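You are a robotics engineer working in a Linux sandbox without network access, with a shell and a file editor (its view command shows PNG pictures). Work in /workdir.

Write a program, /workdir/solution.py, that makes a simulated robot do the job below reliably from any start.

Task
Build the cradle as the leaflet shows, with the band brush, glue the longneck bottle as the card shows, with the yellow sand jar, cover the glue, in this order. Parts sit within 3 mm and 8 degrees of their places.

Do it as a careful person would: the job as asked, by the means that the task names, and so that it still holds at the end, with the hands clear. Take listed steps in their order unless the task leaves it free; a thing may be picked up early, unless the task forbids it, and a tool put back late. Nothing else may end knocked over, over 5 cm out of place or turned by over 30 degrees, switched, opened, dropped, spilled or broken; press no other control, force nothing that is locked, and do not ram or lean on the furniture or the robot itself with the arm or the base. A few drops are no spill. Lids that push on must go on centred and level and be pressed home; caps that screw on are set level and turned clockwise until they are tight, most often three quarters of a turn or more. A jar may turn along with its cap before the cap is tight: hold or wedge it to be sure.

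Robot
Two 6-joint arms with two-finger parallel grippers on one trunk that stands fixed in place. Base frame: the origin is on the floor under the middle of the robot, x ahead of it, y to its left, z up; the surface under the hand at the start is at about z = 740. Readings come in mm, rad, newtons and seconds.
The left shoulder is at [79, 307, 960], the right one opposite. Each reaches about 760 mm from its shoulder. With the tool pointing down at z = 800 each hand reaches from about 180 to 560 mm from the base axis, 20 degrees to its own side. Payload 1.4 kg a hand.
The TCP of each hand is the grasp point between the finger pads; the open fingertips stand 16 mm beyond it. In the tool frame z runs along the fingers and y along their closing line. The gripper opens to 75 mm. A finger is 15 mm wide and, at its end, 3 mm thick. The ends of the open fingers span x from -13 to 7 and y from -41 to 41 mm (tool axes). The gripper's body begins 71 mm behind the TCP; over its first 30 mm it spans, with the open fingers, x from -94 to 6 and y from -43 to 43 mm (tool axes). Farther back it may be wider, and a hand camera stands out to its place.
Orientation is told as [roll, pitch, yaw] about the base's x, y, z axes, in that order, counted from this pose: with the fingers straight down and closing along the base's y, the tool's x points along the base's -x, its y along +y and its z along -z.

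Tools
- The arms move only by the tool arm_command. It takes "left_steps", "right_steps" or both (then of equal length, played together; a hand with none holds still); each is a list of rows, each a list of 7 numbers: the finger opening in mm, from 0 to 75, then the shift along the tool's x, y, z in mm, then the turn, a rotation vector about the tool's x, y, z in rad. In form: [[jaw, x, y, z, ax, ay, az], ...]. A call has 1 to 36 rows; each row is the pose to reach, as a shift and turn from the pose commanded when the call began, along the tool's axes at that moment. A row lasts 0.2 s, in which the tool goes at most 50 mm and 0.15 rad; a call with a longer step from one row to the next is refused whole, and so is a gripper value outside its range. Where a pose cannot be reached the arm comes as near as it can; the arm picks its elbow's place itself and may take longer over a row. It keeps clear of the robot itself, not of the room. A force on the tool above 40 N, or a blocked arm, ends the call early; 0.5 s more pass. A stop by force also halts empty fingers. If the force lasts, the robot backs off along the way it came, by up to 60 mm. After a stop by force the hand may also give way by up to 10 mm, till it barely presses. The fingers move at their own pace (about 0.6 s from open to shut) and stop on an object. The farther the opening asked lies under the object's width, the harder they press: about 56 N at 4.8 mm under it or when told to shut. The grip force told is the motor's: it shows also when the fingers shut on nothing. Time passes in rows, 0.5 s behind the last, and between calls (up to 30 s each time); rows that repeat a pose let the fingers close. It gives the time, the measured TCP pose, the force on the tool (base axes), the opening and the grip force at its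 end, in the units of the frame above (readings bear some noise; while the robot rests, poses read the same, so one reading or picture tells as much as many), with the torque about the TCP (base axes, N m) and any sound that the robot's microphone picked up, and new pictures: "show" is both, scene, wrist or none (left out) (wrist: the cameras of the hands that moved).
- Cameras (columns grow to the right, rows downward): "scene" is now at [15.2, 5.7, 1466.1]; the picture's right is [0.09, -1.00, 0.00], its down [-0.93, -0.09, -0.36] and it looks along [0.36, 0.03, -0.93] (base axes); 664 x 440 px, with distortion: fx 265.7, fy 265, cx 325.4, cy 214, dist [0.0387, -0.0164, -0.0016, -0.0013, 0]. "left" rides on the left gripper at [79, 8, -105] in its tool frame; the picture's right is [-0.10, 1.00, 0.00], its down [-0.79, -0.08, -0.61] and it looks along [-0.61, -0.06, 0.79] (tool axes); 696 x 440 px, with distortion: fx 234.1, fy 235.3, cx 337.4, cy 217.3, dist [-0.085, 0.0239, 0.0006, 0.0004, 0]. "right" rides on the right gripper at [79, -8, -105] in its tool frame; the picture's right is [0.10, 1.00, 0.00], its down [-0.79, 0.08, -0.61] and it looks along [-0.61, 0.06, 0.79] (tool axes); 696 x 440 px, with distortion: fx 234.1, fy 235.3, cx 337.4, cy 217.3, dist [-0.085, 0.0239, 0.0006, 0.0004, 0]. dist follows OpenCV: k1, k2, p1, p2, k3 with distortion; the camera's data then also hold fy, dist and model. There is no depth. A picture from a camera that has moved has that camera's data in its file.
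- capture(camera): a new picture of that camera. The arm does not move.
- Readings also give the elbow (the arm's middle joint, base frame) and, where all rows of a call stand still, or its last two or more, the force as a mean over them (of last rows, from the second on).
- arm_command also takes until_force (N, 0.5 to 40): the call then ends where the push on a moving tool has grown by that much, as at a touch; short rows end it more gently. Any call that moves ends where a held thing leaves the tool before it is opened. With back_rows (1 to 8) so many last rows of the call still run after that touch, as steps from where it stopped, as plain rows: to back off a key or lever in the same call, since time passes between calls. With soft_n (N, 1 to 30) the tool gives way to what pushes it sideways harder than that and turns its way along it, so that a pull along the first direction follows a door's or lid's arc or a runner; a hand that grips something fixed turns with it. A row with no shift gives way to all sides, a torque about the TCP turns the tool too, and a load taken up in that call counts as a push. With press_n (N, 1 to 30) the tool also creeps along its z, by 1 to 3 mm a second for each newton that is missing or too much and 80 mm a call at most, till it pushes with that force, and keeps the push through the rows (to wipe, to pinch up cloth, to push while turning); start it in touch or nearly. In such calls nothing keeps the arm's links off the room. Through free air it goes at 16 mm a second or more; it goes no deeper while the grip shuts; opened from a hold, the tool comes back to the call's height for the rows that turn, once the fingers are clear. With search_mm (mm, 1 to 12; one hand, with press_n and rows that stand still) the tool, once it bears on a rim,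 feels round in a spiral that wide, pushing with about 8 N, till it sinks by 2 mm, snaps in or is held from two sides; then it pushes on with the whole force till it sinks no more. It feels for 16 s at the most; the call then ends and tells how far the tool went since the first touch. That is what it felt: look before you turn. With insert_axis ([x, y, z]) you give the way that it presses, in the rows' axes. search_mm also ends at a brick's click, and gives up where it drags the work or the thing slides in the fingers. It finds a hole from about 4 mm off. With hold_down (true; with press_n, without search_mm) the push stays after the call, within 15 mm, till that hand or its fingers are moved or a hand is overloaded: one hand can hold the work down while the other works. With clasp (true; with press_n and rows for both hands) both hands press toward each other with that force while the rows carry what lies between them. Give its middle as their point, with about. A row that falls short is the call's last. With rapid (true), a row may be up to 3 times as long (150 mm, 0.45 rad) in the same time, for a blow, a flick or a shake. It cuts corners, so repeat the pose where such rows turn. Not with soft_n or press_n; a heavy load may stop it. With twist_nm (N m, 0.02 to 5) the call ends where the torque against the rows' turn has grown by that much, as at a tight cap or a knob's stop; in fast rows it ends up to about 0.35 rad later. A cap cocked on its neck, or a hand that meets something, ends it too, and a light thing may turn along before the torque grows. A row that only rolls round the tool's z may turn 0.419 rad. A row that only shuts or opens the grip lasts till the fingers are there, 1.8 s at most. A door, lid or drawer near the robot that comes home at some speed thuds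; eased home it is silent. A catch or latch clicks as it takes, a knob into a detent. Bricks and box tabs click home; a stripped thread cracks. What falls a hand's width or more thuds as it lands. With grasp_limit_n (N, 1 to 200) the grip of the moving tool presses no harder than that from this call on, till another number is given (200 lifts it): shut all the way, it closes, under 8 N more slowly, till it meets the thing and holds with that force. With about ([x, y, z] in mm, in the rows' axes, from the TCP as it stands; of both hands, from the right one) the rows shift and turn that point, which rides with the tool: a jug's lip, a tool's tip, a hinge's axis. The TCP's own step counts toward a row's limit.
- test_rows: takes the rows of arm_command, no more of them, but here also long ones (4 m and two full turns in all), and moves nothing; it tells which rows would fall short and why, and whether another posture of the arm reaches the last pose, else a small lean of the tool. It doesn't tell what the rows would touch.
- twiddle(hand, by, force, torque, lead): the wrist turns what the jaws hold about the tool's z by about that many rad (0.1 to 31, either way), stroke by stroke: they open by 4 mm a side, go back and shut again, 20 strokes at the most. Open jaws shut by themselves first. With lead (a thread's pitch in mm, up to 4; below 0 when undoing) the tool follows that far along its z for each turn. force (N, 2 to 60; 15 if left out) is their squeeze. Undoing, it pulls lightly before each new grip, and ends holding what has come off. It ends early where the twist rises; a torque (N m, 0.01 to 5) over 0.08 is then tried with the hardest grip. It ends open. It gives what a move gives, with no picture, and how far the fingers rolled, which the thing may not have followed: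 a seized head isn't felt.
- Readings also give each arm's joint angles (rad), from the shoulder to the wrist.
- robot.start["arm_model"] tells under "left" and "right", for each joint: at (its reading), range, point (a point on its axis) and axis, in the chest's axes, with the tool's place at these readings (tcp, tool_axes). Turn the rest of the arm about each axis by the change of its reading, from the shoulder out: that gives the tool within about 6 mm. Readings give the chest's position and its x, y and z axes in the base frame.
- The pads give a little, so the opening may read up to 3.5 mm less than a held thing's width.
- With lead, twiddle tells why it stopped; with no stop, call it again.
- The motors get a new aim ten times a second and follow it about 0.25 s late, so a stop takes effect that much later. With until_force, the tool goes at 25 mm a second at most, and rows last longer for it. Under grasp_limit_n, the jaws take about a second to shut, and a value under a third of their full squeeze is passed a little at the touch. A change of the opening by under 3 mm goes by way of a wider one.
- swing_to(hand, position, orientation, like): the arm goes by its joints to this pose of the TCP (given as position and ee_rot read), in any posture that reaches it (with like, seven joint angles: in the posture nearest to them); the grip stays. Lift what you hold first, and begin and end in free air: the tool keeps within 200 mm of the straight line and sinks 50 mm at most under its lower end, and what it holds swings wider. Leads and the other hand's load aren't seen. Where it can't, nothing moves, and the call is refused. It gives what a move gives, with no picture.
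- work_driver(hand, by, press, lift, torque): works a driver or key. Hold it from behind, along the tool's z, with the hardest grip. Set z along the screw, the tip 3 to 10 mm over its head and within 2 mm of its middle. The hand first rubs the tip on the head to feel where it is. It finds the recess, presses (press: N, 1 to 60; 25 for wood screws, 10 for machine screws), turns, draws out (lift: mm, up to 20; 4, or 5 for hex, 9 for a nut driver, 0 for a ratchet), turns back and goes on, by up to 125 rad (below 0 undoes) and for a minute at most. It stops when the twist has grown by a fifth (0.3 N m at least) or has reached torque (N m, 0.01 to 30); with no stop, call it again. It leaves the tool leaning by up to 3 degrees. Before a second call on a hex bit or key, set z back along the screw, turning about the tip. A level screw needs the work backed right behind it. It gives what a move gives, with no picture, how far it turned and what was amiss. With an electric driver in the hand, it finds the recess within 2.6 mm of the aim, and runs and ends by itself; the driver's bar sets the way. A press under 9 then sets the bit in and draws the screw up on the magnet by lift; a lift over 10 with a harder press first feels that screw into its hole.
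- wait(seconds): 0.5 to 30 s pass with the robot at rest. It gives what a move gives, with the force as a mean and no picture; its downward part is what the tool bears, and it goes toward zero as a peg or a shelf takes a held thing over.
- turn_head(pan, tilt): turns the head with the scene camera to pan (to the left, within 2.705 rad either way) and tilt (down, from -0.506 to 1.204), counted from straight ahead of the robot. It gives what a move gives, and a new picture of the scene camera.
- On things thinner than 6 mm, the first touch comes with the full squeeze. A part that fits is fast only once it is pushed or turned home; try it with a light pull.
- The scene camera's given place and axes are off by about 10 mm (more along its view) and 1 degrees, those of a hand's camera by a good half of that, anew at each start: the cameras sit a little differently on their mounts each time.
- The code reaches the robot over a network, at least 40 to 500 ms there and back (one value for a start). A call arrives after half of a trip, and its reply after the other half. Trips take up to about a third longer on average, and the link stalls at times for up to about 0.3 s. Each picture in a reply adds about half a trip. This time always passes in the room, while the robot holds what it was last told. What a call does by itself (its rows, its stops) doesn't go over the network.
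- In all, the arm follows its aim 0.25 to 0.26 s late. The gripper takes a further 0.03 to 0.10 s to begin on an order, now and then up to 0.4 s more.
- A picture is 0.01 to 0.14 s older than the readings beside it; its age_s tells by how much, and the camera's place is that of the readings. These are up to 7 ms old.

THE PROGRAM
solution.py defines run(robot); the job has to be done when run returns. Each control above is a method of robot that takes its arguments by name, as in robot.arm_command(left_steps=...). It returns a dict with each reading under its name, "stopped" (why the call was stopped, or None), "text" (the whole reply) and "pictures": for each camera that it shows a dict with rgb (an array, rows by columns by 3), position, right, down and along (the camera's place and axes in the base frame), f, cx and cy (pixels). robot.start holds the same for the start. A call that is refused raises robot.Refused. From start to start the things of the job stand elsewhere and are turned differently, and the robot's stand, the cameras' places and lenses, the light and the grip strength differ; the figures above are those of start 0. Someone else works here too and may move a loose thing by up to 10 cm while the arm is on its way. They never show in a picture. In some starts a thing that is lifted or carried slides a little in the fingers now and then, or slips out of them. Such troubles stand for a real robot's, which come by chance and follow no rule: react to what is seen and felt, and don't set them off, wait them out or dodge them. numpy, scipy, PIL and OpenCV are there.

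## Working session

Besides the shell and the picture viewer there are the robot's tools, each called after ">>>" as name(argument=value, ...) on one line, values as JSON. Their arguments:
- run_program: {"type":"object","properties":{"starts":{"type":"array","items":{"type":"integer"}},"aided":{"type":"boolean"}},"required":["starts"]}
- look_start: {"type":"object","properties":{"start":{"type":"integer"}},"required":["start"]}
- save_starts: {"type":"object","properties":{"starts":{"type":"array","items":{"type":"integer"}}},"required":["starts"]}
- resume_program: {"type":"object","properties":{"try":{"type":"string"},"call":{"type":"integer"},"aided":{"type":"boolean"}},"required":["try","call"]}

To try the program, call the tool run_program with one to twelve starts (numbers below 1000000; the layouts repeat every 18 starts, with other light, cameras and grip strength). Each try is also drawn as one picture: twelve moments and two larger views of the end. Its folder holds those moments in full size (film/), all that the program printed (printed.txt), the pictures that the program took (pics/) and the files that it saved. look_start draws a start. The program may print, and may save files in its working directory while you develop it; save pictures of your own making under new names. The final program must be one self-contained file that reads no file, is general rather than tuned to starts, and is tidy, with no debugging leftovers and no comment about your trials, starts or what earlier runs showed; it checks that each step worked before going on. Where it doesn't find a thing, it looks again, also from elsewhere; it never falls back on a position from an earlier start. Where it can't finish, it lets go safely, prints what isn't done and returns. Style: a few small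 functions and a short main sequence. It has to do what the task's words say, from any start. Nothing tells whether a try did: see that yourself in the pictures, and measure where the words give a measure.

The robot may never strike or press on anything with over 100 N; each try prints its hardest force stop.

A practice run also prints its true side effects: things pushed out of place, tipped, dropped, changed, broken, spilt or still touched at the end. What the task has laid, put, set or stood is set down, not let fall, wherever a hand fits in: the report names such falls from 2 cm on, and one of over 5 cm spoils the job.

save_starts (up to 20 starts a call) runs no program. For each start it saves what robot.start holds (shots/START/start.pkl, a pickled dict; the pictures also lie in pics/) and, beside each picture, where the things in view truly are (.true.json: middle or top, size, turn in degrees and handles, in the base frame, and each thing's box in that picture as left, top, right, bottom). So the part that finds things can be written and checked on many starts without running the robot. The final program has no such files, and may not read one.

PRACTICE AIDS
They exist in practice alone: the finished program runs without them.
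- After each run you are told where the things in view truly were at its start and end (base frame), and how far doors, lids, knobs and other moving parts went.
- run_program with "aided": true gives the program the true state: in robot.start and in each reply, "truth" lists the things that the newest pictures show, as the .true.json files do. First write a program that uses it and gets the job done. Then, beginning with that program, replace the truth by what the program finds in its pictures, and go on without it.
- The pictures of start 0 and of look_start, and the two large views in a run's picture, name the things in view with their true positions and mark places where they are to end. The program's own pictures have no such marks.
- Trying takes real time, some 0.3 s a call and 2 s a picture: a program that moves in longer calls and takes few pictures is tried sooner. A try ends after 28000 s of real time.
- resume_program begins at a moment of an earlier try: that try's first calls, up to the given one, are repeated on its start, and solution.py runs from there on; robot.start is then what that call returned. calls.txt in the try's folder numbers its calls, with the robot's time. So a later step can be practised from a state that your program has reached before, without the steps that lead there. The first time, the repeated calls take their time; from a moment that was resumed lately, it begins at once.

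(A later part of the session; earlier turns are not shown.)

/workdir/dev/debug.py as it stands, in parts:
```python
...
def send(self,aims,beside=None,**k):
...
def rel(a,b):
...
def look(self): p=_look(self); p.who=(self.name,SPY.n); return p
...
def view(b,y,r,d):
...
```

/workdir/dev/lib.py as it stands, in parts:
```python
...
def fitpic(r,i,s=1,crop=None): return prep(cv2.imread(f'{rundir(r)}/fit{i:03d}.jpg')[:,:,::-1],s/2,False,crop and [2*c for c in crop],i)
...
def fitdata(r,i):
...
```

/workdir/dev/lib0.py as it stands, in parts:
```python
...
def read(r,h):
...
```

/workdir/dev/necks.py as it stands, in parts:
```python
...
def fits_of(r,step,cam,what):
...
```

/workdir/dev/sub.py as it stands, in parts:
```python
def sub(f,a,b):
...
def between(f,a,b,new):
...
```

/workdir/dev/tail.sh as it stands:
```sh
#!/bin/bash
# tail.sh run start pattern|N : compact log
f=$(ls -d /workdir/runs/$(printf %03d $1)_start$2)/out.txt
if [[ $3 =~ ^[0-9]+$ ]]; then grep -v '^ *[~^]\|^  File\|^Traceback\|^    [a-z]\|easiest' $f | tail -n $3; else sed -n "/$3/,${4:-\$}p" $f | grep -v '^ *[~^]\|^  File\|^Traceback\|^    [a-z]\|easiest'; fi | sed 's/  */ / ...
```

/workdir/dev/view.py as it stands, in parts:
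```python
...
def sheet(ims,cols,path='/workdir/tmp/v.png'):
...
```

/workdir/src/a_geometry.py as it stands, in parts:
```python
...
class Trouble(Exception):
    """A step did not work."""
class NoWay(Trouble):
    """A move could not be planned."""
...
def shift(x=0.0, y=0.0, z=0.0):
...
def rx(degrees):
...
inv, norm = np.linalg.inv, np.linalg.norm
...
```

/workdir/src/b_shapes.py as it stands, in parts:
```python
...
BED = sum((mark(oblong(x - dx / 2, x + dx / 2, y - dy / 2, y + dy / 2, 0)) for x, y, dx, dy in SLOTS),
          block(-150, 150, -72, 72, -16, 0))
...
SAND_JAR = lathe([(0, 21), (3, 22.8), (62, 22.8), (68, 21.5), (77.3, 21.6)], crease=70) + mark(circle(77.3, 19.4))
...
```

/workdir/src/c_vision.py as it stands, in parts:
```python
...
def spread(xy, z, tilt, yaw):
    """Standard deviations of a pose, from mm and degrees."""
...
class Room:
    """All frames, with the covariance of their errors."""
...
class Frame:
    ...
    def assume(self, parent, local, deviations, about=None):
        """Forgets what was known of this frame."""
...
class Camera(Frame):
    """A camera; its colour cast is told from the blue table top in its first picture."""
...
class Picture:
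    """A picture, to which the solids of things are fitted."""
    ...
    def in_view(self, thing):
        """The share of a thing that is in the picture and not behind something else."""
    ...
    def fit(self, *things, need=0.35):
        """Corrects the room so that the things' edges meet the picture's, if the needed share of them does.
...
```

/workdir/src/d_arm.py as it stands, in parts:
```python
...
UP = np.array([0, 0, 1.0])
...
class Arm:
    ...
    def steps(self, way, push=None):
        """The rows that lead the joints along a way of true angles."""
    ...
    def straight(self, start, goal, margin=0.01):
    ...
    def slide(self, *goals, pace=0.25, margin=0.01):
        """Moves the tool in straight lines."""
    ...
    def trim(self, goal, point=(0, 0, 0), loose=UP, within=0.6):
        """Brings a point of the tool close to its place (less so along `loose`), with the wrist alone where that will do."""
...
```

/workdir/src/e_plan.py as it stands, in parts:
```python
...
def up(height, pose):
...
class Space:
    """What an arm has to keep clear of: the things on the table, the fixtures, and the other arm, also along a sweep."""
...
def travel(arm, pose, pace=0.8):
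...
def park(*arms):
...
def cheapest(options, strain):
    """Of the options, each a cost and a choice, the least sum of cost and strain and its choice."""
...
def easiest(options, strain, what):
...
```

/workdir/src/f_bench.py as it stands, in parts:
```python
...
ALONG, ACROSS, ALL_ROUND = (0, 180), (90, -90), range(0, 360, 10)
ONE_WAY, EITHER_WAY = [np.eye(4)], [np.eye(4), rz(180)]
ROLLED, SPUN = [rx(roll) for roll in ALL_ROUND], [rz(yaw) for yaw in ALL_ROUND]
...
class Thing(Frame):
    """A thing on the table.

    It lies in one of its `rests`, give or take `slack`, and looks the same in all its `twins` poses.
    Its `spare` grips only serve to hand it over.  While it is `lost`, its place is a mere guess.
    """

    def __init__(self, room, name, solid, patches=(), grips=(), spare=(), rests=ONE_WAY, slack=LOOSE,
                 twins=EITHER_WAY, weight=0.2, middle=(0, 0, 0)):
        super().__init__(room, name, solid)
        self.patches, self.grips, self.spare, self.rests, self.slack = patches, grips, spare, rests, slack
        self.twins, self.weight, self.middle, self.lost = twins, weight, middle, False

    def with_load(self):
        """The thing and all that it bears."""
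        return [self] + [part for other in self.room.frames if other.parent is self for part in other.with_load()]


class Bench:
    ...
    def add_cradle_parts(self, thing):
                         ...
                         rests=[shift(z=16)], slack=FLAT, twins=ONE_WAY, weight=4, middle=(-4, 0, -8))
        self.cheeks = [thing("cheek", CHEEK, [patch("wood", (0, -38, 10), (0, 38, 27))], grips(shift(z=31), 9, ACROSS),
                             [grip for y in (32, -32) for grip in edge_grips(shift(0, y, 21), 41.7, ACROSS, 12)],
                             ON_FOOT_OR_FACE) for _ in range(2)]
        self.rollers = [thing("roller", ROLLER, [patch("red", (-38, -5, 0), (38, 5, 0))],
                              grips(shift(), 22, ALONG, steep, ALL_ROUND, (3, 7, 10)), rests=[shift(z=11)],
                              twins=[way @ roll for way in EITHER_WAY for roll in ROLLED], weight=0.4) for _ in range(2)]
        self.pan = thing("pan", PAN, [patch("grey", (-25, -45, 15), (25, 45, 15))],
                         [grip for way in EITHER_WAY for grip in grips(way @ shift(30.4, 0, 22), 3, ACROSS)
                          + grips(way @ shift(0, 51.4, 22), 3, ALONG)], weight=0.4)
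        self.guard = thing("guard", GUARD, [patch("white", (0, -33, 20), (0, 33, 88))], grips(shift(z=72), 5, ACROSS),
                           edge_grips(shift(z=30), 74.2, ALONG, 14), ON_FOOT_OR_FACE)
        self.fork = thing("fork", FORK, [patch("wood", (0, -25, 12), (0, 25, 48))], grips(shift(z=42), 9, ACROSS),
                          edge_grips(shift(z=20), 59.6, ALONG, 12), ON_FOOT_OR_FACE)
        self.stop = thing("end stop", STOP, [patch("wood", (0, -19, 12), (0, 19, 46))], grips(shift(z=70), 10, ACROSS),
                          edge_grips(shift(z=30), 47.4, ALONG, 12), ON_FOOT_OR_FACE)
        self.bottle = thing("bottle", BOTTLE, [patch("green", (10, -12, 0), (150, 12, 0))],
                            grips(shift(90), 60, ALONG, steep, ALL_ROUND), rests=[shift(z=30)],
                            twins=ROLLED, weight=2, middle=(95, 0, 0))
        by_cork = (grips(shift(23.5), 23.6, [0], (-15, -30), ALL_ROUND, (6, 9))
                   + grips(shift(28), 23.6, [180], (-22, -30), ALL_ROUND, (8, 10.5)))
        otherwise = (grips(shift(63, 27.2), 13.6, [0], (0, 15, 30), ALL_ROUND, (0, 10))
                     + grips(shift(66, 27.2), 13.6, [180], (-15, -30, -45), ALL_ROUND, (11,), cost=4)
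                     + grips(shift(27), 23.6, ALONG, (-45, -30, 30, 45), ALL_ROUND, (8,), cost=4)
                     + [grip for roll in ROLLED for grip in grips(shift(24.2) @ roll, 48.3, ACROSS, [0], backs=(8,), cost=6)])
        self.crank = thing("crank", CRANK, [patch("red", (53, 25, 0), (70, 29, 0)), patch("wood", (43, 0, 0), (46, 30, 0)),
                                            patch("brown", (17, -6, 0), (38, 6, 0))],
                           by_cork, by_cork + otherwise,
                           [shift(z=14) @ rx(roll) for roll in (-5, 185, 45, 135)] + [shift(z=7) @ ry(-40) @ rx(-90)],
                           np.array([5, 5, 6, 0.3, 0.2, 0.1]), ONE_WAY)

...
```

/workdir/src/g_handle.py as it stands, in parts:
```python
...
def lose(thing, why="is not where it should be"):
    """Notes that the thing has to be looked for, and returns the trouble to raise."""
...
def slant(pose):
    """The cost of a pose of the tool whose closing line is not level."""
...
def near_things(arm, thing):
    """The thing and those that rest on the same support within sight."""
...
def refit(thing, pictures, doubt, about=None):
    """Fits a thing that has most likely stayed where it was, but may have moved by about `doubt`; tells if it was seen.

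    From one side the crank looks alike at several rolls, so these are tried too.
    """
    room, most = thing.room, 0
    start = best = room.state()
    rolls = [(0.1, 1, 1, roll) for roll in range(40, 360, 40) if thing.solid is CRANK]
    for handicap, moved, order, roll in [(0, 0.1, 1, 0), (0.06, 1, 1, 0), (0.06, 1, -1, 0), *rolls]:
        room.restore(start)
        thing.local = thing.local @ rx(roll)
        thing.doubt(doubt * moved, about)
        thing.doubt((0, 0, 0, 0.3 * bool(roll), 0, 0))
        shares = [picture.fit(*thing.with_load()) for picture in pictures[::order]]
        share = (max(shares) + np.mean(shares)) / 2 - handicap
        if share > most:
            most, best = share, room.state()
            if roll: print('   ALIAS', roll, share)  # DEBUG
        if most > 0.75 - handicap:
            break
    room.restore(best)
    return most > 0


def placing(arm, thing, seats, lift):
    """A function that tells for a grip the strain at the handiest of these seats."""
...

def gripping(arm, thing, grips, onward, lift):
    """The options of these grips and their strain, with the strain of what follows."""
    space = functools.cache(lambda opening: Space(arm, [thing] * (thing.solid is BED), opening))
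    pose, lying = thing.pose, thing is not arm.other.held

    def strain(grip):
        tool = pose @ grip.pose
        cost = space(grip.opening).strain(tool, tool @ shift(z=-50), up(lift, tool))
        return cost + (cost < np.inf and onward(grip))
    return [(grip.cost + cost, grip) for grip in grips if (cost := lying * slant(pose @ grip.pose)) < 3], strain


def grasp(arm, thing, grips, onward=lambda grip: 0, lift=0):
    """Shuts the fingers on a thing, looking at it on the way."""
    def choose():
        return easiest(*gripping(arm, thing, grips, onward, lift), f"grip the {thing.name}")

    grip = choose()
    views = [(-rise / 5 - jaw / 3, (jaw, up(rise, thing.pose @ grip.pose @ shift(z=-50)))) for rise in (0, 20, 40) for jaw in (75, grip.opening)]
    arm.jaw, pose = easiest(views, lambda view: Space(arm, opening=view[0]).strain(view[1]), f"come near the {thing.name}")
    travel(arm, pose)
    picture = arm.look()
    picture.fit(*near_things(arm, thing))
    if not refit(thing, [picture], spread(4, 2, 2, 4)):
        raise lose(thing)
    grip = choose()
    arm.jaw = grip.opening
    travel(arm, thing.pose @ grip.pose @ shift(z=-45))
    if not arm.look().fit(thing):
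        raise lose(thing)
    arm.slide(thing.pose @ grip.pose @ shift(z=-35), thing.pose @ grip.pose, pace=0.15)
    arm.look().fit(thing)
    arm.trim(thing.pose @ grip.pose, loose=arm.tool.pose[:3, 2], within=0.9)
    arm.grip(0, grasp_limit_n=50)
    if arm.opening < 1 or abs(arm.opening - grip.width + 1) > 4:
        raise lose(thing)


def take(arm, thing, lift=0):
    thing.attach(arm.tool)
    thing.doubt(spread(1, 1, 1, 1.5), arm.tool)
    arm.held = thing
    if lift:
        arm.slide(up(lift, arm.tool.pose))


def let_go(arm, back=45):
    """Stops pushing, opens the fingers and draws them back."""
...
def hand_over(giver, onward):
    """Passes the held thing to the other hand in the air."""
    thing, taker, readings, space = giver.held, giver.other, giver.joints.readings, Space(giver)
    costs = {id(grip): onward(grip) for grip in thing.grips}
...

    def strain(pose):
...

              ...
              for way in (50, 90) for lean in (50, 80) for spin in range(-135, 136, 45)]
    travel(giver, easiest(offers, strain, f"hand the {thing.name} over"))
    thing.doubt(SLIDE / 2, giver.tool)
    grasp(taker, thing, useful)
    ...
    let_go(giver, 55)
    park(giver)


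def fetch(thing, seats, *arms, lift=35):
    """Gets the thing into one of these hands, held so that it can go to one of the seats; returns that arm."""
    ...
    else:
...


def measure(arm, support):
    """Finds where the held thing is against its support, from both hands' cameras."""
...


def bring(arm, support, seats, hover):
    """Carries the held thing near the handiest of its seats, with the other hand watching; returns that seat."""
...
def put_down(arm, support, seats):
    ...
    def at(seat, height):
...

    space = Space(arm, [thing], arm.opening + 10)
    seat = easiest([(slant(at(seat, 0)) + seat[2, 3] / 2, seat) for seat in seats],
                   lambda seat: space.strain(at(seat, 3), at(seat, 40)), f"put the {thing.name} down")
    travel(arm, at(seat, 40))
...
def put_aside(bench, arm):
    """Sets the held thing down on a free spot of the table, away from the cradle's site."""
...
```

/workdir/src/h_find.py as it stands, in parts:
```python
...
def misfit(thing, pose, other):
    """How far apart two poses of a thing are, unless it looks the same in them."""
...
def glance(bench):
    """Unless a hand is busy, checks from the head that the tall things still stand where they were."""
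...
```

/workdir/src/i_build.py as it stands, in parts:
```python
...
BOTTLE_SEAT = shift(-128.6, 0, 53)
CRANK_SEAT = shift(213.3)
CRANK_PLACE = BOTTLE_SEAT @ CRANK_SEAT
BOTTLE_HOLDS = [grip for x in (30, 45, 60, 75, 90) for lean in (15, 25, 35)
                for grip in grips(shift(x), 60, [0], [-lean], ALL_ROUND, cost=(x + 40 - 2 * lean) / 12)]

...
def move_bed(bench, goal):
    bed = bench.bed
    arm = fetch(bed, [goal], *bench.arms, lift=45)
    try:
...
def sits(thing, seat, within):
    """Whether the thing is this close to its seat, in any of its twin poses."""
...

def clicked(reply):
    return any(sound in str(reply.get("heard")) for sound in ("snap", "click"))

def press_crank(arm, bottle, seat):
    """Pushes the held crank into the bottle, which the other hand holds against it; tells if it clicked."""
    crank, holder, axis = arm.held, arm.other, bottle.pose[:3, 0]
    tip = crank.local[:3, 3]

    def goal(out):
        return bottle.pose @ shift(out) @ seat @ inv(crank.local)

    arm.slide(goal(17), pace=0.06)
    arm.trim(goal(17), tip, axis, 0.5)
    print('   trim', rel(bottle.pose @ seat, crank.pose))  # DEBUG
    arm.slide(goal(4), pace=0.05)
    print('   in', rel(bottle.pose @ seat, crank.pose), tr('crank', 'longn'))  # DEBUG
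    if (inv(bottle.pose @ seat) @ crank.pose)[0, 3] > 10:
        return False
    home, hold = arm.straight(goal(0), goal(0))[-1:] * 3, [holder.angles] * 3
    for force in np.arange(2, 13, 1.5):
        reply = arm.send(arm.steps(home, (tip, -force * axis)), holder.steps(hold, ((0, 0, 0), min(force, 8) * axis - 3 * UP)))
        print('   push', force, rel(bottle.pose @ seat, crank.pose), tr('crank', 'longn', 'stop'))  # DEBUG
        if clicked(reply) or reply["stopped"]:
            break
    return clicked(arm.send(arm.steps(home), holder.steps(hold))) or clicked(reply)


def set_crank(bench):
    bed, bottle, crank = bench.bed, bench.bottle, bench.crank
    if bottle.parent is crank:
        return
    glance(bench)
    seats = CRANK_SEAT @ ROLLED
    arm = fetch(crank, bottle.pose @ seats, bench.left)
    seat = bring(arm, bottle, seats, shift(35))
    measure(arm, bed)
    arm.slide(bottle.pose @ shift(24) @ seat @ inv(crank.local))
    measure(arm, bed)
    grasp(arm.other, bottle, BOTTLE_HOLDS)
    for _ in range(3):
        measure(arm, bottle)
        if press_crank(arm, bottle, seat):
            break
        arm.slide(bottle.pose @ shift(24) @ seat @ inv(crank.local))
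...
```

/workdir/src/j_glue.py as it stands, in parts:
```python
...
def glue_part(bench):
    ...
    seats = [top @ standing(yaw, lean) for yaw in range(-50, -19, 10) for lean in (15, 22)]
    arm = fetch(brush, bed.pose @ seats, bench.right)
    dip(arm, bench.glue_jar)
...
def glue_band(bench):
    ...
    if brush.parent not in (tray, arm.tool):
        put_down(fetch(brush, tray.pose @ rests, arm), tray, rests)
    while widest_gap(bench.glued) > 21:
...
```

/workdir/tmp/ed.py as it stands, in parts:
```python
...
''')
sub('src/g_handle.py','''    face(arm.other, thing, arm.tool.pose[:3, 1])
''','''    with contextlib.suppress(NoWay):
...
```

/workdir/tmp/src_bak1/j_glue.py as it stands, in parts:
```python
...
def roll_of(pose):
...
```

```bash
cd /workdir && cat > tmp/e1.py <<'EOF'
import sys; sys.path.insert(0,'dev')
from sub import *
G='src/g_handle.py'
sub(G,"        if share > most:\n","        if share > max(most, 0.65 * bool(roll)):\n")
between(G,"def gripping(","def take(",'''def gripping(arm, thing, grips, onward, lift):
    """The options of these grips and their strain, with the strain of what follows."""
    coming = functools.cache(lambda opening: Space(arm, [thing] * (thing.solid is BED), opening))
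    holding = functools.cache(lambda width: Space(arm, [thing], width))
    pose, lying = thing.pose, thing is not arm.other.held

    def strain(grip):
        tool = pose @ grip.pose
        cost = coming(grip.opening).strain(tool, tool @ shift(z=-50), up(lift, tool))
        return cost + onward(grip) if cost < np.inf and holding(grip.width).strain(tool) < np.inf else np.inf
    return [(grip.cost + cost, grip) for grip in grips if (cost := lying * slant(pose @ grip.pose)) < 3], strain


def approach(arm, thing, grips, onward, lift):
    """Brings the open hand near the thing and looks where it is now; returns the handiest grip."""
    expected, grip = thing.pose, easiest(*gripping(arm, thing, grips, onward, lift), f"grip the {thing.name}")
    views = [(-rise / 5 - jaw / 3, (jaw, up(rise, expected @ grip.pose @ shift(z=-50)))) for rise in (0, 20, 40) for jaw in (75, grip.opening)]
    arm.jaw, pose = easiest(views, lambda view: Space(arm, opening=view[0]).strain(view[1]), f"come near the {thing.name}")
    travel(arm, pose)
    picture = arm.look()
    picture.fit(*near_things(arm, thing))
    if not refit(thing, [picture], spread(4, 2, 2, 4)):
        raise lose(thing)
    better = cheapest(*gripping(arm, thing, grips, onward, lift))[1]
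    if better is None and misfit(thing, thing.pose, expected) > 5:
        raise NoWay(f"the {thing.name} is not to be gripped where it is")
    print('   keeps first grip' * (better is None), end='')  # DEBUG
    return better or grip


def grasp(arm, thing, grips, onward=lambda grip: 0, lift=0):
    """Shuts the fingers on a thing, looking at it on the way."""
    grip = approach(arm, thing, grips, onward, lift)
    print('   grip', arm.name, thing.name, grip.width, grip.pose[:3, 3], grip.pose[:3, 2], grip.pose[:3, 0])  # DEBUG
    arm.jaw = grip.opening
    travel(arm, thing.pose @ grip.pose @ shift(z=-45))
    picture = arm.look()
    if not picture.fit(thing) and picture.in_view(thing) > 0.3:
        raise lose(thing)
    arm.slide(thing.pose @ grip.pose @ shift(z=-35), thing.pose @ grip.pose, pace=0.15)
    arm.look().fit(thing)
    arm.trim(thing.pose @ grip.pose, loose=arm.tool.pose[:3, 2], within=0.9)
    arm.grip(0, grasp_limit_n=50)
    if arm.opening < 1 or abs(arm.opening - grip.width + 1) > 4:
        raise lose(thing)


''')
between(G,"def fetch(","def measure(",'''def fetch(bench, thing, seats, *arms, lift=35):
    """Gets the thing into one of these hands, held so that it can go to one of the seats; returns that arm.

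    If it cannot be picked up like that, it is handed over, or else laid where it is easier to grip.
    """
    for arm in arms:
        if arm.held is thing:
            return arm
    onward, arm = {arm: placing(arm, thing, np.array(seats), lift) for arm in arms}, arms[0].other
    if arm.held is not thing:
        plans = [(0, (arm, thing.grips, onward[arm])) for arm in arms]
        plans += [(15 if arm.other in arms else 30, (arm, thing.spare, lambda grip: 0)) for arm in bench.arms]
        plan = cheapest(plans, lambda plan: cheapest(*gripping(plan[0], thing, *plan[1:], lift))[0])[1]
        if plan is None:
            raise lose(thing, "lies where no hand can pick it up")
        arm, grips, then = plan
        grasp(arm, thing, grips, then, lift)
        take(arm, thing, 4 if thing.solid is BED else lift)
        if grips is thing.grips:
            return arm
    if arm.other in arms and hand_over(arm, onward[arm.other]):
        return arm.other
    put_aside(bench, arm)
    raise lose(thing, "had to be laid down for a better grip")


''')
sub(G,'''    """Passes the held thing to the other hand in the air."""''','''    """Passes the held thing to the other hand in the air, if there is a way; tells if it did."""''')
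sub(G,'''    travel(giver, easiest(offers, strain, f"hand the {thing.name} over"))
''','''    offer = cheapest(offers, strain)[1]
    if offer is None:
        return False
    travel(giver, offer)
''')
sub(G,'''    park(giver)
''','''    park(giver)
    return True
''')
sub(G,'''    space = Space(arm, [thing], arm.opening + 10)
    seat = easiest([(slant(at(seat, 0)) + seat[2, 3] / 2, seat) for seat in seats],
                   lambda seat: space.strain(at(seat, 3), at(seat, 40)), f"put the {thing.name} down")''','''    space = Space(arm, [thing], arm.opening + 13)
    seat = easiest([(slant(at(seat, 0)) + seat[2, 3] / 2, seat) for seat in seats],
                   lambda seat: space.strain(at(seat, 3), at(seat, 40), at(seat, 3) @ shift(z=-45)), f"put the {thing.name} down")''')
F='src/f_bench.py'
between(F,"        by_cork = (","        self.crank = thing(",'''        by_collar = [grip for x, yaw, pitch, backs in ((24.5, 0, -15, (6, 9)), (27.4, 0, -30, (6, 9)),
                                                       (29.5, 180, -22, (8, 10.5)), (28, 180, -30, (8, 10.5)))
                     for grip in grips(shift(x), 23.6, [yaw], [pitch], ALL_ROUND, backs)]
        otherwise = (grips(shift(63, 27.2), 13.6, [0], (0, 15, 30), ALL_ROUND, (0, 10))
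                     + grips(shift(66, 27.2), 13.6, [180], (-15, -30, -45), ALL_ROUND, (11,), cost=4)
                     + [grip for roll in ROLLED for grip in grips(shift(24.2) @ roll, 48.3, ACROSS, [0], backs=(8,), cost=6)]
                     + grips(shift(26), 23.6, ALONG, (-45, -30, -15, 30, 45), ALL_ROUND, (8,), cost=15))
''')
sub(F,"by_cork, by_cork + otherwise,","by_collar, otherwise,")
sub(F,'''[grip for way in EITHER_WAY for grip in grips(way @ shift(30.4, 0, 22), 3, ACROSS)
                          + grips(way @ shift(0, 51.4, 22), 3, ALONG)]''','''[grip for way in EITHER_WAY for grip in grips(way @ shift(30.4, 0, 22), 3, ACROSS, backs=(5,))
                          + grips(way @ shift(0, 51.4, 22), 3, ALONG, backs=(5,))]''')
sub(F,"Its `spare` grips only serve to hand it over.","Its `spare` grips only serve to get at a better one.")
I='src/i_build.py'
sub(I,"fetch(bed,","fetch(bench, bed,"); sub(I,"fetch(thing,","fetch(bench, thing,")
between(I,"def clicked(",None,'''def press_crank(arm, bottle, seat):
    """Pushes the held crank into the bottle, which the other hand holds against it; tells if it clicked and stayed."""
    crank, holder, axis = arm.held, arm.other, bottle.pose[:3, 0]
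    tip, sounds = crank.local[:3, 3], ""

    def goal(out):
        return bottle.pose @ shift(out) @ seat @ inv(crank.local)

    arm.slide(goal(17), pace=0.06)
    arm.trim(goal(17), tip, axis, 0.5)
    print('   trim', rel(bottle.pose @ seat, crank.pose))  # DEBUG
    arm.slide(goal(4), pace=0.05)
    print('   in', rel(bottle.pose @ seat, crank.pose))  # DEBUG
    home, hold = arm.straight(goal(0), goal(0))[-1:] * 3, [holder.angles] * 3
    for force in np.arange(2, 13, 1.5):
        if (inv(bottle.pose @ seat) @ crank.pose)[0, 3] > 14 - force:
            break
        reply = arm.send(arm.steps(home, (tip, -force * axis)), holder.steps(hold, ((0, 0, 0), min(force, 8) * axis - 3 * UP)))
        print('   push', force, rel(bottle.pose @ seat, crank.pose))  # DEBUG
        sounds += reply.get("heard") or ""
        if "snap" in sounds or reply["stopped"]:
            break
    sounds += arm.send(arm.steps([arm.angles] * 3), holder.steps([holder.angles] * 3)).get("heard") or ""
    return sounds.rfind("snap") > sounds.rfind("pop")


def plug_in(bench):
    """Brings the crank to the bottle's mouth and presses it in till it clicks."""
    bed, bottle, crank, seats = bench.bed, bench.bottle, bench.crank, CRANK_SEAT @ ROLLED
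    glance(bench)
    arm = fetch(bench, crank, bottle.pose @ seats, bench.left)
    seat = bring(arm, bottle, seats, shift(35))
    measure(arm, bed)
    arm.slide(bottle.pose @ shift(24) @ seat @ inv(crank.local))
    measure(arm, bed)
    grasp(arm.other, bottle, BOTTLE_HOLDS)
    for _ in range(3):
        measure(arm, bottle)
        if press_crank(arm, bottle, seat):
            break
        arm.slide(bottle.pose @ shift(24) @ seat @ inv(crank.local))
    else:
        raise Trouble("the crank did not click")
    crank.assume(bed, CRANK_PLACE @ rx(roll_of(inv(bed.pose) @ crank.pose)), CRANK_PLAY)
    let_go(arm)
    let_go(arm.other)
    if not refit(crank, [arm.look()], 2 * CRANK_PLAY):
        raise lose(crank)


def set_crank(bench):
    bed, crank = bench.bed, bench.crank

    def place():
        return CRANK_PLACE @ rx(roll_of(inv(bed.pose) @ crank.pose))

    if bench.left.held or not sits(crank, bed.pose @ place(), 7):
        plug_in(bench)
    if not sits(crank, bed.pose @ place(), 7):
        raise lose(crank)
    crank.assume(bed, place(), CRANK_PLAY)
    bench.bottle.assume(crank, inv(CRANK_SEAT), spread(0.5, 0.3, 0.2, 0.2))
''')
sub(I,"CRANK_PLACE = BOTTLE_SEAT @ CRANK_SEAT\n","CRANK_PLACE = BOTTLE_SEAT @ CRANK_SEAT\nCRANK_PLAY = np.array([2, 0.4, 0.4, 0.2, 0.005, 0.005])\n")
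J='src/j_glue.py'
sub(J,"fetch(brush, bed","fetch(bench, brush, bed"); sub(J,"fetch(brush, tray","fetch(bench, brush, tray")
K='src/k_main.py'
sub(K,"fetch(thing,","fetch(bench, thing,")
EOF
python3 tmp/e1.py; grep -n "heard\|snap" dev/fake.py
```

```text
(no output)
```

```bash
cd /workdir && cat dev/fake.py | cut -c1-260; for s in 144 148 153 155; do echo "## $s"; dev/tail.sh 31 $s "= pour_sand" | grep "^ sand\|^ way\|^ costs" | cut -c1-120 | head -16; done
```

```text
"""kinematic stand-in: python3 dev/fake.py layouts..."""
import sys,json,pickle,os
src=open('/workdir/solution.py').read(); os.makedirs('/workdir/tmp/fake',exist_ok=True); os.chdir('/workdir/tmp/fake')
exec(src)
class Fake:
    Refused=RuntimeError
    def __init__(s,n):
        s.start=pickle.load(open(f'/workdir/shots/{n}/start.pkl','rb')); s.pics=s.start['pictures']; s.t=0
        T=json.load(open(f'/workdir/tmp/true{n}.json'))
        if n==15: T.append(dict(name='bottle and brush tray',centre=[569,-419,761],yaw=-91))
        s.truth=s.start['truth']=T; s.cmd={}; s.m={}; s.w={}
        for h,side in(('left',1),('right',-1)):
            q=s.start[h+'_joint angles']; s.cmd[h]=np.array([-side*q[0],q[1],q[3]-np.pi/2,q[4]-np.pi/2,side*(q[5]-np.pi/2),side*q[6]]); s.m[h]=s.cmd[h].copy(); s.w[h]=75
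    def reply(s):
        r=dict(stopped=None,text='',pictures=s.pics,time_s=s.t,truth=s.truth)
        for h,side in(('left',1),('right',-1)):
            a=s.m[h]; r[h+'_joint angles']=[-side*a[0],a[1],0,a[2]+np.pi/2,a[3]+np.pi/2,side*a[4]+np.pi/2,side*a[5]]; r[h+'_gripper_width']=s.w[h]; r[h+'_wrist_force']=[0,0,0]
        return r
    def arm_command(s,**k):
        for h in('left','right'):
            rows=k.get(h+'_steps')
            if not rows: continue
            arm=getattr(BENCH,h); assert len(rows)<=36; O=P=chain(s.cmd[h])[-1]
            for row in rows:
                Q=O@from_step(row[1:]); d=to_step(inv(P)@Q); assert norm(d[:3])<=50 and norm(d[3:])<=.15,d; P=Q
                s.cmd[h]=unchain(Q); c=s.cmd[h]-arm.give(s.cmd[h],None); s.m[h]=np.clip(s.m[h],c-FRICTION[0],c+FRICTION[1])
            assert 0<=row[0]<=75
            if row[0]>0: s.w[h]=row[0]
            elif 'grasp_limit_n' in k:
                near=sorted((norm((t.pose@g.pose-arm.tool.pose)*(5,5,5,1)),g.width) for t in BENCH.room.frames if getattr(t,'grips',None) and norm(t.place-arm.tool.place)<150 for g in [*t.grips,*t.spare])
                s.w[h]=60 if arm.other.held is BENCH.crank and norm(arm.tool.place-BENCH.bottle.place)<100 else near[0][1] if near and near[0][0]<6 else 0
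            n=len(rows)
        s.t+=.2*n+.75
        return s.reply()
    def swing_to(s,hand,position,orientation):
        P=shift(*position); P[:3,:3]=Rotation.from_euler('xyz',orientation).as_matrix(); s.cmd[hand]=unchain(shift(-60,-300 if hand=='left' else 300,-900)@P@DOWN); s.t+=1; return s.reply()
    def turn_head(s,**k): return s.reply()
    capture=wait=turn_head
_bi=Bench.__init__
def bi(self,robot): globals()['BENCH']=self; _bi(self,robot)
Bench.__init__=bi
def pinit(self,camera,data):
    self.camera,self.room,self.rgb=camera,camera.room,data['rgb']; self.focus=np.array([data['f']]*2); self.centre=np.array([data['cx'],data['cy']]); self.lens=np.array(data['dist']); self.size=np.array(self.rgb.shape[1::-1])
Picture.__init__=pinit; Picture.fit=lambda *a,**k:1.0
FAKE=True
if os.path.exists('/workdir/dev/fake_more.py'): exec(open('/workdir/dev/fake_more.py').read())
for n in sys.argv[1:]:
    print('######## layout',n); LOG.clear(); run(Fake(int(n)))
## 144
 costs {(-0.5): (7.547248427093765), (-0.74): (9.162153773923002), (-0.64): (4.435075821290931)}
 way (105, 240)
 sand 110 0 [-44.44 -1.35 34.26 96.69 97.99 47.41]
 sand 112 0.01697792869269949 [-44.48 -1.44 34.18 96.63 98.04 47.52]
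 sand 114 0.1643835616438356 [-44.52 -1.47 34.22 96.68 98.03 47.57]
 sand 116 0.33094812164579607 [-44.54 -1.47 34.18 96.61 98.03 47.58]
 sand 118 0.5699300699300699 [-44.53 -1.48 34.16 96.68 97.99 47.63]
 sand 120 0.6293103448275862 [-44.49 -1.5 34.13 96.65 98.05 47.59]
 sand 122 0.6802841918294849 [-44.41 -1.49 34.05 96.64 98.08 47.53]
 sand 124 0.6902173913043478 [-44.32 -1.47 33.98 96.64 98.08 47.49]
 sand 126 0.6875 [-44.24 -1.49 33.91 96.68 98.1 47.46]
 sand 128 0.7116788321167883 [-44.08 -1.5 33.84 96.78 98.16 47.4 ]
 sand 130 0.6983842010771992 [-43.99 -1.51 33.82 96.79 98.16 47.39]
## 148
 costs {(-0.5): (6.7045561786822505), (-0.74): (4.63449579335351), (-0.64): (2.4434447618421897)}
 way (90, 70)
 sand 110 0 [-47.75 -0.71 35.98 -97.44 97.78 -43.89]
 sand 112 0.0016155088852988692 [-47.11 -0.56 36.56 -98.21 98.24 -43.53]
 sand 114 0.1792452830188679 [-46.56 -0.48 37.25 -98.69 98.72 -43.12]
 sand 116.28571428571429 0.3432601880877743 [-46.14 -0.45 37.86 -99.11 99.09 -42.75]
 sand 118.57142857142858 0.5422960725075529 [-45.8 -0.39 38.27 -99.45 99.34 -42.54]
 sand 120.85714285714286 0.5361216730038023 [-53.01 -0.21 43.93 -99.96 100.16 -42.22]
 sand 123.14285714285714 0.6046213093709885 [-53.14 -0.21 43.99 -99.84 100.22 -42.21]
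 sand 125.42857142857143 0.6292428198433421 [-53.1 -0.23 43.98 -99.84 100.2 -42.21]
 sand 127.71428571428572 0.6241872561768531 [-53.06 -0.26 43.99 -99.82 100.2 -42.19]
## 153
 costs {(-0.5): (13.494651769608362), (-0.74): (5.4201197358485445), (-0.64): (4.000474770421439)}
 way (90, 70)
 sand 110 0 [-37.91 -0.04 42.85 -81.75 117.21 -30.93]
 sand 112 0.007741935483870968 [-41.59 0.16 45.69 -81.89 117.86 -31.39]
 sand 114 0.15897435897435896 [-41.9 0.29 45.54 -81.79 117.76 -31.68]
 sand 116 0.27483870967741936 [-42.13 0.45 45.48 -81.69 117.74 -31.93]
 sand 118 0.3915900131406045 [-42.26 0.55 45.48 -81.67 117.69 -32.12]
 sand 120 0.48638132295719844 [-42.41 0.66 45.45 -81.57 117.7 -32.3 ]
 sand 122 0.5071895424836601 [-42.5 0.74 45.41 -81.52 117.68 -32.44]
 sand 124 0.5554089709762533 [-42.6 0.82 45.38 -81.51 117.66 -32.59]
 sand 126 0.594885598923284 [-42.66 0.87 45.39 -81.49 117.6 -32.73]
 sand 128 0.6062246278755075 [-42.68 0.9 45.41 -81.46 117.59 -32.8 ]
 sand 130 0.6112600536193029 [-42.94 0.85 44.78 -81.43 117.58 -32.74]
## 155
 costs {(-0.5): (8.77889436901132), (-0.74): (3.690620994795582), (-0.64): (2.988106179944794)}
 way (90, 20)
 sand 110 0 [-42.45 1.55 35.66 -133.97 63.82 -63.1 ]
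 sand 112 0.0022123893805309734 [-42.7 1.47 35.01 -133.66 63.56 -63.57]
 sand 114 0.009389671361502348 [-42.7 1.43 34.85 -133.57 63.54 -63.63]
 sand 116 0.3541666666666667 [-42.71 1.4 34.92 -133.64 63.48 -63.61]
 sand 118 0.5859728506787331 [-42.68 1.36 34.88 -133.65 63.47 -63.54]
 sand 120 0.7832167832167832 [-42.67 1.32 34.82 -133.66 63.43 -63.5 ]
 sand 122 0.7909090909090909 [-42.68 1.27 34.89 -133.69 63.42 -63.39]
 sand 124 0.7732181425485961 [-42.68 1.23 34.97 -133.7 63.4 -63.31]
 sand 126 0.8741573033707866 [-42.7 1.16 34.94 -133.58 63.31 -63.36]
 sand 128 0.8688888888888889 [-42.68 1.11 34.92 -133.56 63.24 -63.33]
 sand 130 0.8794642857142857 [-42.63 1.06 34.94 -133.56 63.21 -63.26]
```

```bash
cd /workdir && cat dev/necks.py dev/lib.py | cut -c1-240; cat dev/fake_more.py | cut -c1-200; ls runs/031_start153 | grep -v fit | head -30; ls runs/031_start153/film; python3 dev/necks.py 31:153 pour_sand right 12
```

```text
"python3 dev/necks.py run:start step cam [every]"
exec(open('/workdir/dev/lib.py').read())
def neck(r,i,half=36,s=3):
    F,d,P=fitdata(r,i); q=apply(inv(F['camera'])@P['bottle'],(169,0,0)); u,v=np.array(d['rgb'].shape[1::-1])-proj(d,q); half=int(34*d['f']/q[2])
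    u=int(np.clip(u,half,696-half)); v=int(np.clip(v,half,440-half))
    return prep(d['rgb'],95/half,True,[u-half,v-half,u+half,v+half],int(roll_of(inv(P['bed'])@P['crank'])))[:190,:190]
def fits_of(r,step,cam,what):
    L=lines(r); FS=pickle.load(open(rundir(r)+'/fits.pkl','rb')); on=False; o={}
    for l in L:
        if l.startswith('====='): on=any(s in l for s in step.split(','))
        m=re.match(r'  fit(\d+) \[.*?\] '+what,l)
        if on and m and FS[int(m[1])]['cam'] and FS[int(m[1])]['cam'][0]==cam: o[FS[int(m[1])]['cam'][1]]=int(m[1])
    return list(o.values())
if __name__=='__main__':
    ims=[]
    for r in sys.argv[1].split(','):
        I=fits_of(r,sys.argv[2],sys.argv[3],{'left':'crank','right':'sand jar'}[sys.argv[3]]); print(I); ims+=[neck(r,i) for i in I]
    sheet(ims,int(sys.argv[4]))
import sys; sys.path.insert(0,'/workdir/dev')
from view import *
import json
exec(''.join(open(f).read()+'\n' for f in sorted(glob.glob('/workdir/src/*.py'))))
np.set_printoptions(suppress=True,precision=1,linewidth=200)
def fitpic(r,i,s=1,crop=None): return prep(cv2.imread(f'{rundir(r)}/fit{i:03d}.jpg')[:,:,::-1],s/2,False,crop and [2*c for c in crop],i)
def snappic(r,n,s=1,crop=None): return prep(cv2.imread(f'{rundir(r)}/{n}.png')[:,:,::-1],s,False,crop,n)
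def rawpic(r,n,cam):
    calls=[x['n'] for x in load(r) if x['args'].get('show') or x['call'] in('turn_head','capture')]
    nums=sorted({int(os.path.basename(f).split('_')[0]) for f in glob.glob(rundir(r)+'/pics/*.png')})
    n=nums[len(nums)-len(calls)+calls.index(n)]
    d=json.load(open(f'{rundir(r)}/pics/{n:03d}_{cam}.json')); d['rgb']=cv2.imread(f'{rundir(r)}/pics/{n:03d}_{cam}.png')[:,:,::-1]; return d

def fitdata(r,i):
    F=pickle.load(open(rundir(r)+'/fits.pkl','rb'))[i]; d=rawpic(r,F['cam'][1],F['cam'][0]); return F,d,dict(F['poses'])
def unwrap(r,i,s=3):
    "rows: crank roll at which this line is on top (0..360), columns: length 140..195"
    F,d,P=fitdata(r,i); xs=np.arange(140,195,1/s); th=np.arange(0,360,1.)*DEG; X,T=np.meshgrid(xs,th); R=np.interp(X,(142,152,162,184.7,208),(20.7,18,17,15.2,13.2))
    N=np.stack([0*T,np.sin(T),np.cos(T)],-1); V=inv(F['camera'])@P['bottle']; Q=apply(V,N*R[...,None]+X[...,None]*[1,0,0]); c=-(unit(Q)*(N@V[:3,:3].T)).sum(2)
    uv=proj(d,Q).astype(np.float32); return cv2.remap(np.ascontiguousarray(d['rgb'][:,:,::-1]),uv[...,0],uv[...,1],cv2.INTER_CUBIC),c
def coat(r,L):
    U=[unwrap(r,i) for i in L]; k=np.argmax([c.mean(1) for _,c in U],0); im=np.array([U[j][0][n]*(U[j][1][n].mean()>.3) for n,j in enumerate(k)],np.uint8)
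    for t in range(0,360,30): cv2.putText(im,str(t),(0,t+8),0,.3,(0,255,255))
    return im
import re
def lines(r): return open(rundir(r)+'/out.txt').read().split('\n')
def bestfit(r,name,k=0):
    "fit number of the best candidate before the k-th spot line of this thing"
    L=lines(r); i=[n for n,l in enumerate(L) if l.startswith('   spot '+name)][k]; c=[]
    for j in range(i-1,0,-1):
        if not L[j].startswith(('   agreement','  fit')): break
        if L[j].startswith('   agreement'): c.append((float(L[j].split(name)[1].split()[0]),int(re.match(r'  fit(\d+)',L[j-1])[1]),L[j]))
    print(r,max(c)); return max(c)[1]
def around(r,i,name,half=70,s=2,raw=False):
    F,d,P=fitdata(r,i); c={'glue jar':(0,0,50),'crank':(37,12,0),'bottle':(200,0,0),'cheek':(0,0,15)}.get(name,(0,0,10))
    Q=[apply(inv(F['camera'])@p,c) for n,p in F['poses'] if n==name]; u,v=np.array(d['rgb'].shape[1::-1])-proj(d,min(Q,key=norm))
    u=int(np.clip(u,half,696-half)); v=int(np.clip(v,half,440-half)); crop=[u-half,v-half,u+half,v+half]
    return prep(d['rgb'],s,True,crop,i) if raw else fitpic(r,i,s,crop)
_restore=restore
def restore(b,path):
    _restore(b,path); F=SPY._r
    for a in (b.left,b.right): F.cmd[a.name]=a.aim.copy(); F.m[a.name]=a.joints.readings.copy()
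_give=Arm.give
Arm.give=lambda self,angles,push:_give(self,angles,None)
_ac=Fake.arm_command
def ac(s,**k):
    r=_ac(s,**k)
    if k.get('left_steps') and k.get('right_steps') and BENCH.left.held is BENCH.crank: r['heard']='snap'
    return r
Fake.arm_command=ac
_sip=sand_in_pan
def sand_in_pan(p,pan): _sip(p,pan); return float(BENCH.tilt>113)

EXTRA=json.load(open('/workdir/tmp/extra.json'))
_fi=Fake.__init__
def fi(s,n): _fi(s,n); globals()['X']=EXTRA[str(n)]
Fake.__init__=fi
def see_table(b,p): b.table_corners=np.array(X['table']); b.fixtures.solid+=block(-200,2000,b.table_corners[1,1],2000,0,2000).unmarked()
def likely_poses(b,p,th,*a):
    if th.name in X: x,y,yaw=X[th.name]; return [shift(x,y,TABLE)@rz(yaw)]
    t={t['name']:t for t in TRUTH['now']}[NAMES[th.name]]; P=shift(*t['centre'])@rz(t['yaw'])
    return [P@rz(-90 if th is b.crank else 0)@shift(*-np.array(CENTRE[th.name]))]
def spot(b,p,th): return True
Picture.colour_share=lambda *a:1.0
Picture.weakest_half=1
SKIP=os.environ.get('SKIP','').split(',')
if 'parts' in SKIP:
    def set_part(b,th,seat,*a): th.assume(b.bed,seat,np.zeros(6))
if 'glue' in SKIP:
    _job=job
    def job(b): return _job(b)[:-3]
if 'short' in SKIP: PORTIONS=2; widest_gap=lambda r:0 if r else 360
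if os.environ.get('PM'):
    def troubled(b): exec(open('/workdir/'+os.environ['PM']).read(),dict(globals(),b=b)); os._exit(0)
calls.txt
ck_0.pkl
ck_123.pkl
ck_152.pkl
ck_182.pkl
ck_210.pkl
ck_238.pkl
ck_268.pkl
ck_27.pkl
ck_298.pkl
ck_328.pkl
ck_406.pkl
ck_574.pkl
ck_64.pkl
ck_696.pkl
ck_92.pkl
film
film.png
log.pkl
out.txt
pics
printed.txt
solution.py
00_0s.png
01_51s.png
02_116s.png
03_185s.png
04_283s.png
05_437s.png
06_609s.png
07_709s.png
08_836s.png
09_1037s.png
10_1277s.png
11_1522s.png
[472, 473, 474, 482, 485, 487, 489, 493, 497, 501, 505, 509, 513, 517]
```

```bash
cd /workdir && python3 dev/necks.py 31:153,31:144 pour_sand right 7
```

```text
[472, 473, 474, 482, 485, 487, 489, 493, 497, 501, 505, 509, 513, 517]
[496, 497, 498, 510, 514, 518, 522, 530, 536, 542, 548, 554, 562, 570]
```

View /workdir/tmp/v.png

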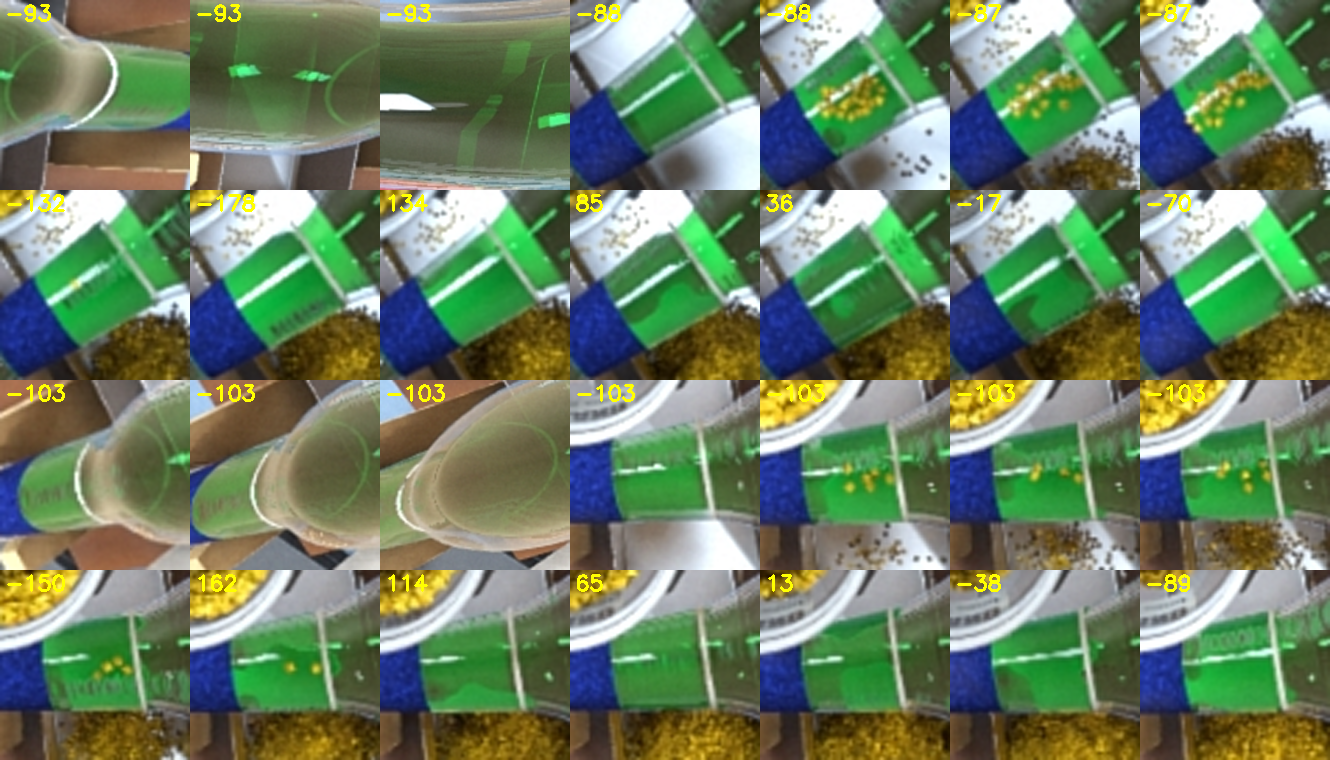

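```bash
cd /workdir && cat > tmp/l1.py <<'EOF'
__name__='x'
exec(open('/workdir/dev/necks.py').read())
ims=[]
for r in ('31:153','31:144'):
    I=fits_of(r,'pour_sand','left','crank'); J=fits_of(r,'pour_sand','right','sand jar')
    ims+=[fitpic(r,I[4]),fitpic(r,J[8])]
sheet(ims,2)
EOF
python3 tmp/l1.py
```

```text
(no output)
```

View /workdir/tmp/v.png

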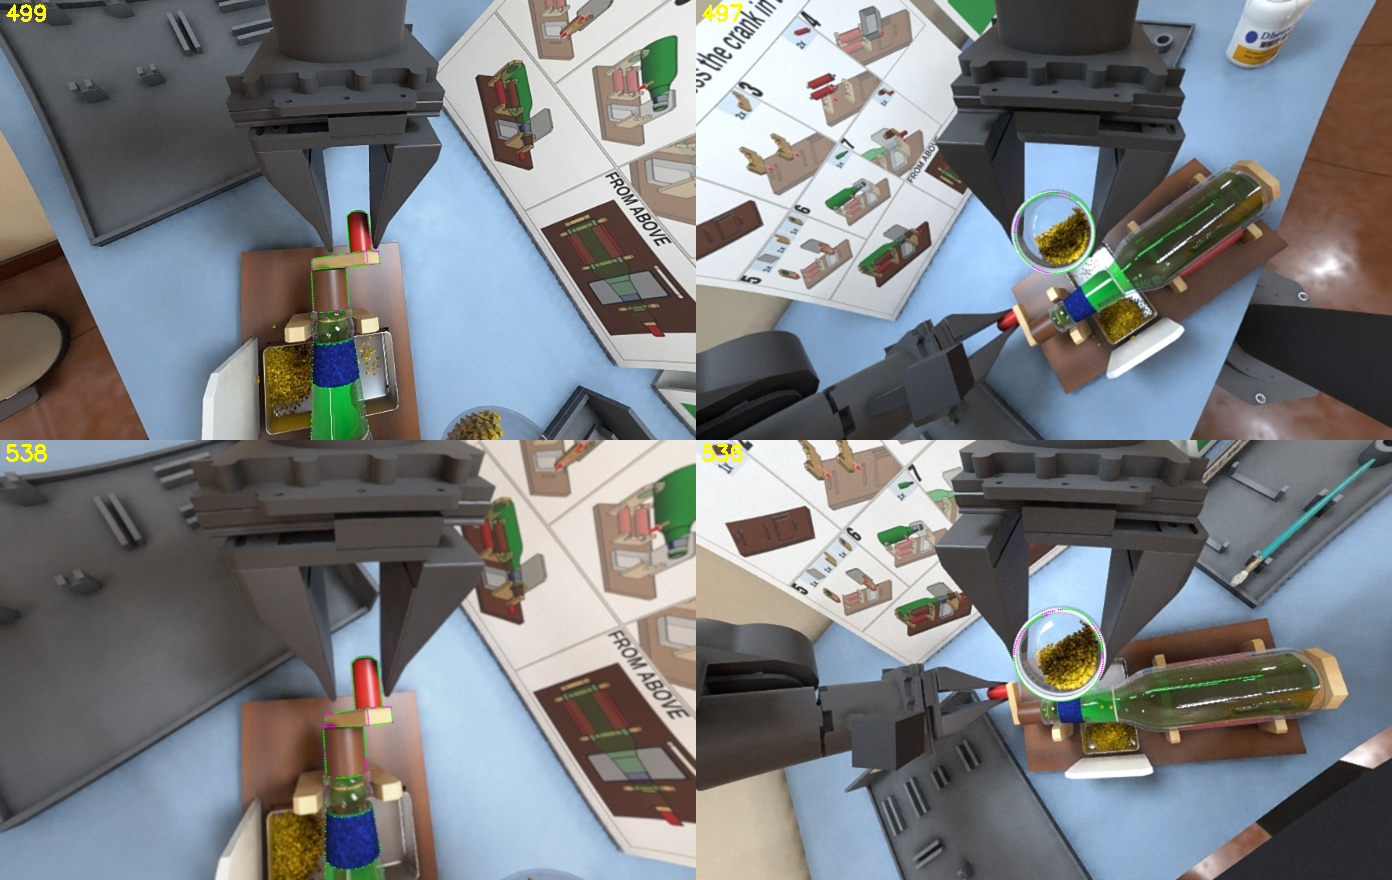

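```bash
cd /workdir && cat > tmp/l2.py <<'EOF'
__name__='x'
exec(open('/workdir/dev/necks.py').read())
for r in ('31:153','31:144','31:148','31:155'):
    J=fits_of(r,'pour_sand','right','sand jar')
    F0,d0,P0=fitdata(r,J[2]); nominal=inv(F0['camera'])@P0['sand jar']
    out=[]
    for i in J[2:]:
        F,d,P=fitdata(r,i); room=Room(); cam=Camera(room,'c'); cam.assume(None,F['camera'],np.zeros(6)); cam.gains=np.ones(3)
        jar=Thing(room,'j',SAND_JAR); jar.assume(None,F['camera']@nominal,np.array([2,2,5,.03,.03,0]))
        pic=Picture(cam,d); s=pic.fit(jar)
        out.append(f"{(inv(F['camera']@nominal)@jar.pose)[2,3]:.1f}({s:.2f})/{(inv(F['camera']@nominal)@P['sand jar'])[2,3]:.1f}")
    print(r,*out)
EOF
python3 tmp/l2.py
```

```text
31:153 -0.5(0.87)/0.0 -1.5(0.82)/1.3 -3.1(0.79)/-3.2 -3.7(0.78)/-3.3 -2.0(0.74)/-3.4 0.4(0.75)/-3.5 -3.2(0.77)/-3.5 -1.5(0.71)/-3.6 -1.0(0.69)/-3.6 0.6(0.78)/-3.6 -2.5(0.75)/-3.7 0.6(0.80)/-3.4
31:144 0.6(0.79)/0.0 1.1(0.85)/0.4 1.2(0.85)/2.2 1.1(0.83)/0.6 1.2(0.84)/1.8 1.0(0.82)/0.8 1.2(0.84)/0.6 1.3(0.84)/1.0 1.4(0.83)/1.8 1.5(0.84)/1.9 1.4(0.85)/2.0 1.4(0.85)/2.1
31:148 0.8(0.79)/-0.0 2.9(0.79)/-2.9 3.1(0.76)/-2.8 3.5(0.76)/-2.8 3.5(0.76)/-2.9 3.6(0.76)/-2.9 -0.4(0.76)/-12.0 0.7(0.71)/-12.2 0.6(0.70)/-12.1 -0.8(0.65)/-12.1
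31:155 -2.8(0.73)/0.0 -2.6(0.69)/1.4 -2.3(0.80)/1.6 -2.4(0.81)/1.7 -2.1(0.80)/1.7 -2.1(0.83)/1.7 -2.3(0.87)/1.7 -2.2(0.85)/1.7 -2.2(0.85)/1.6 -2.1(0.87)/1.6 -2.1(0.86)/1.7 -2.2(0.87)/1.7
```

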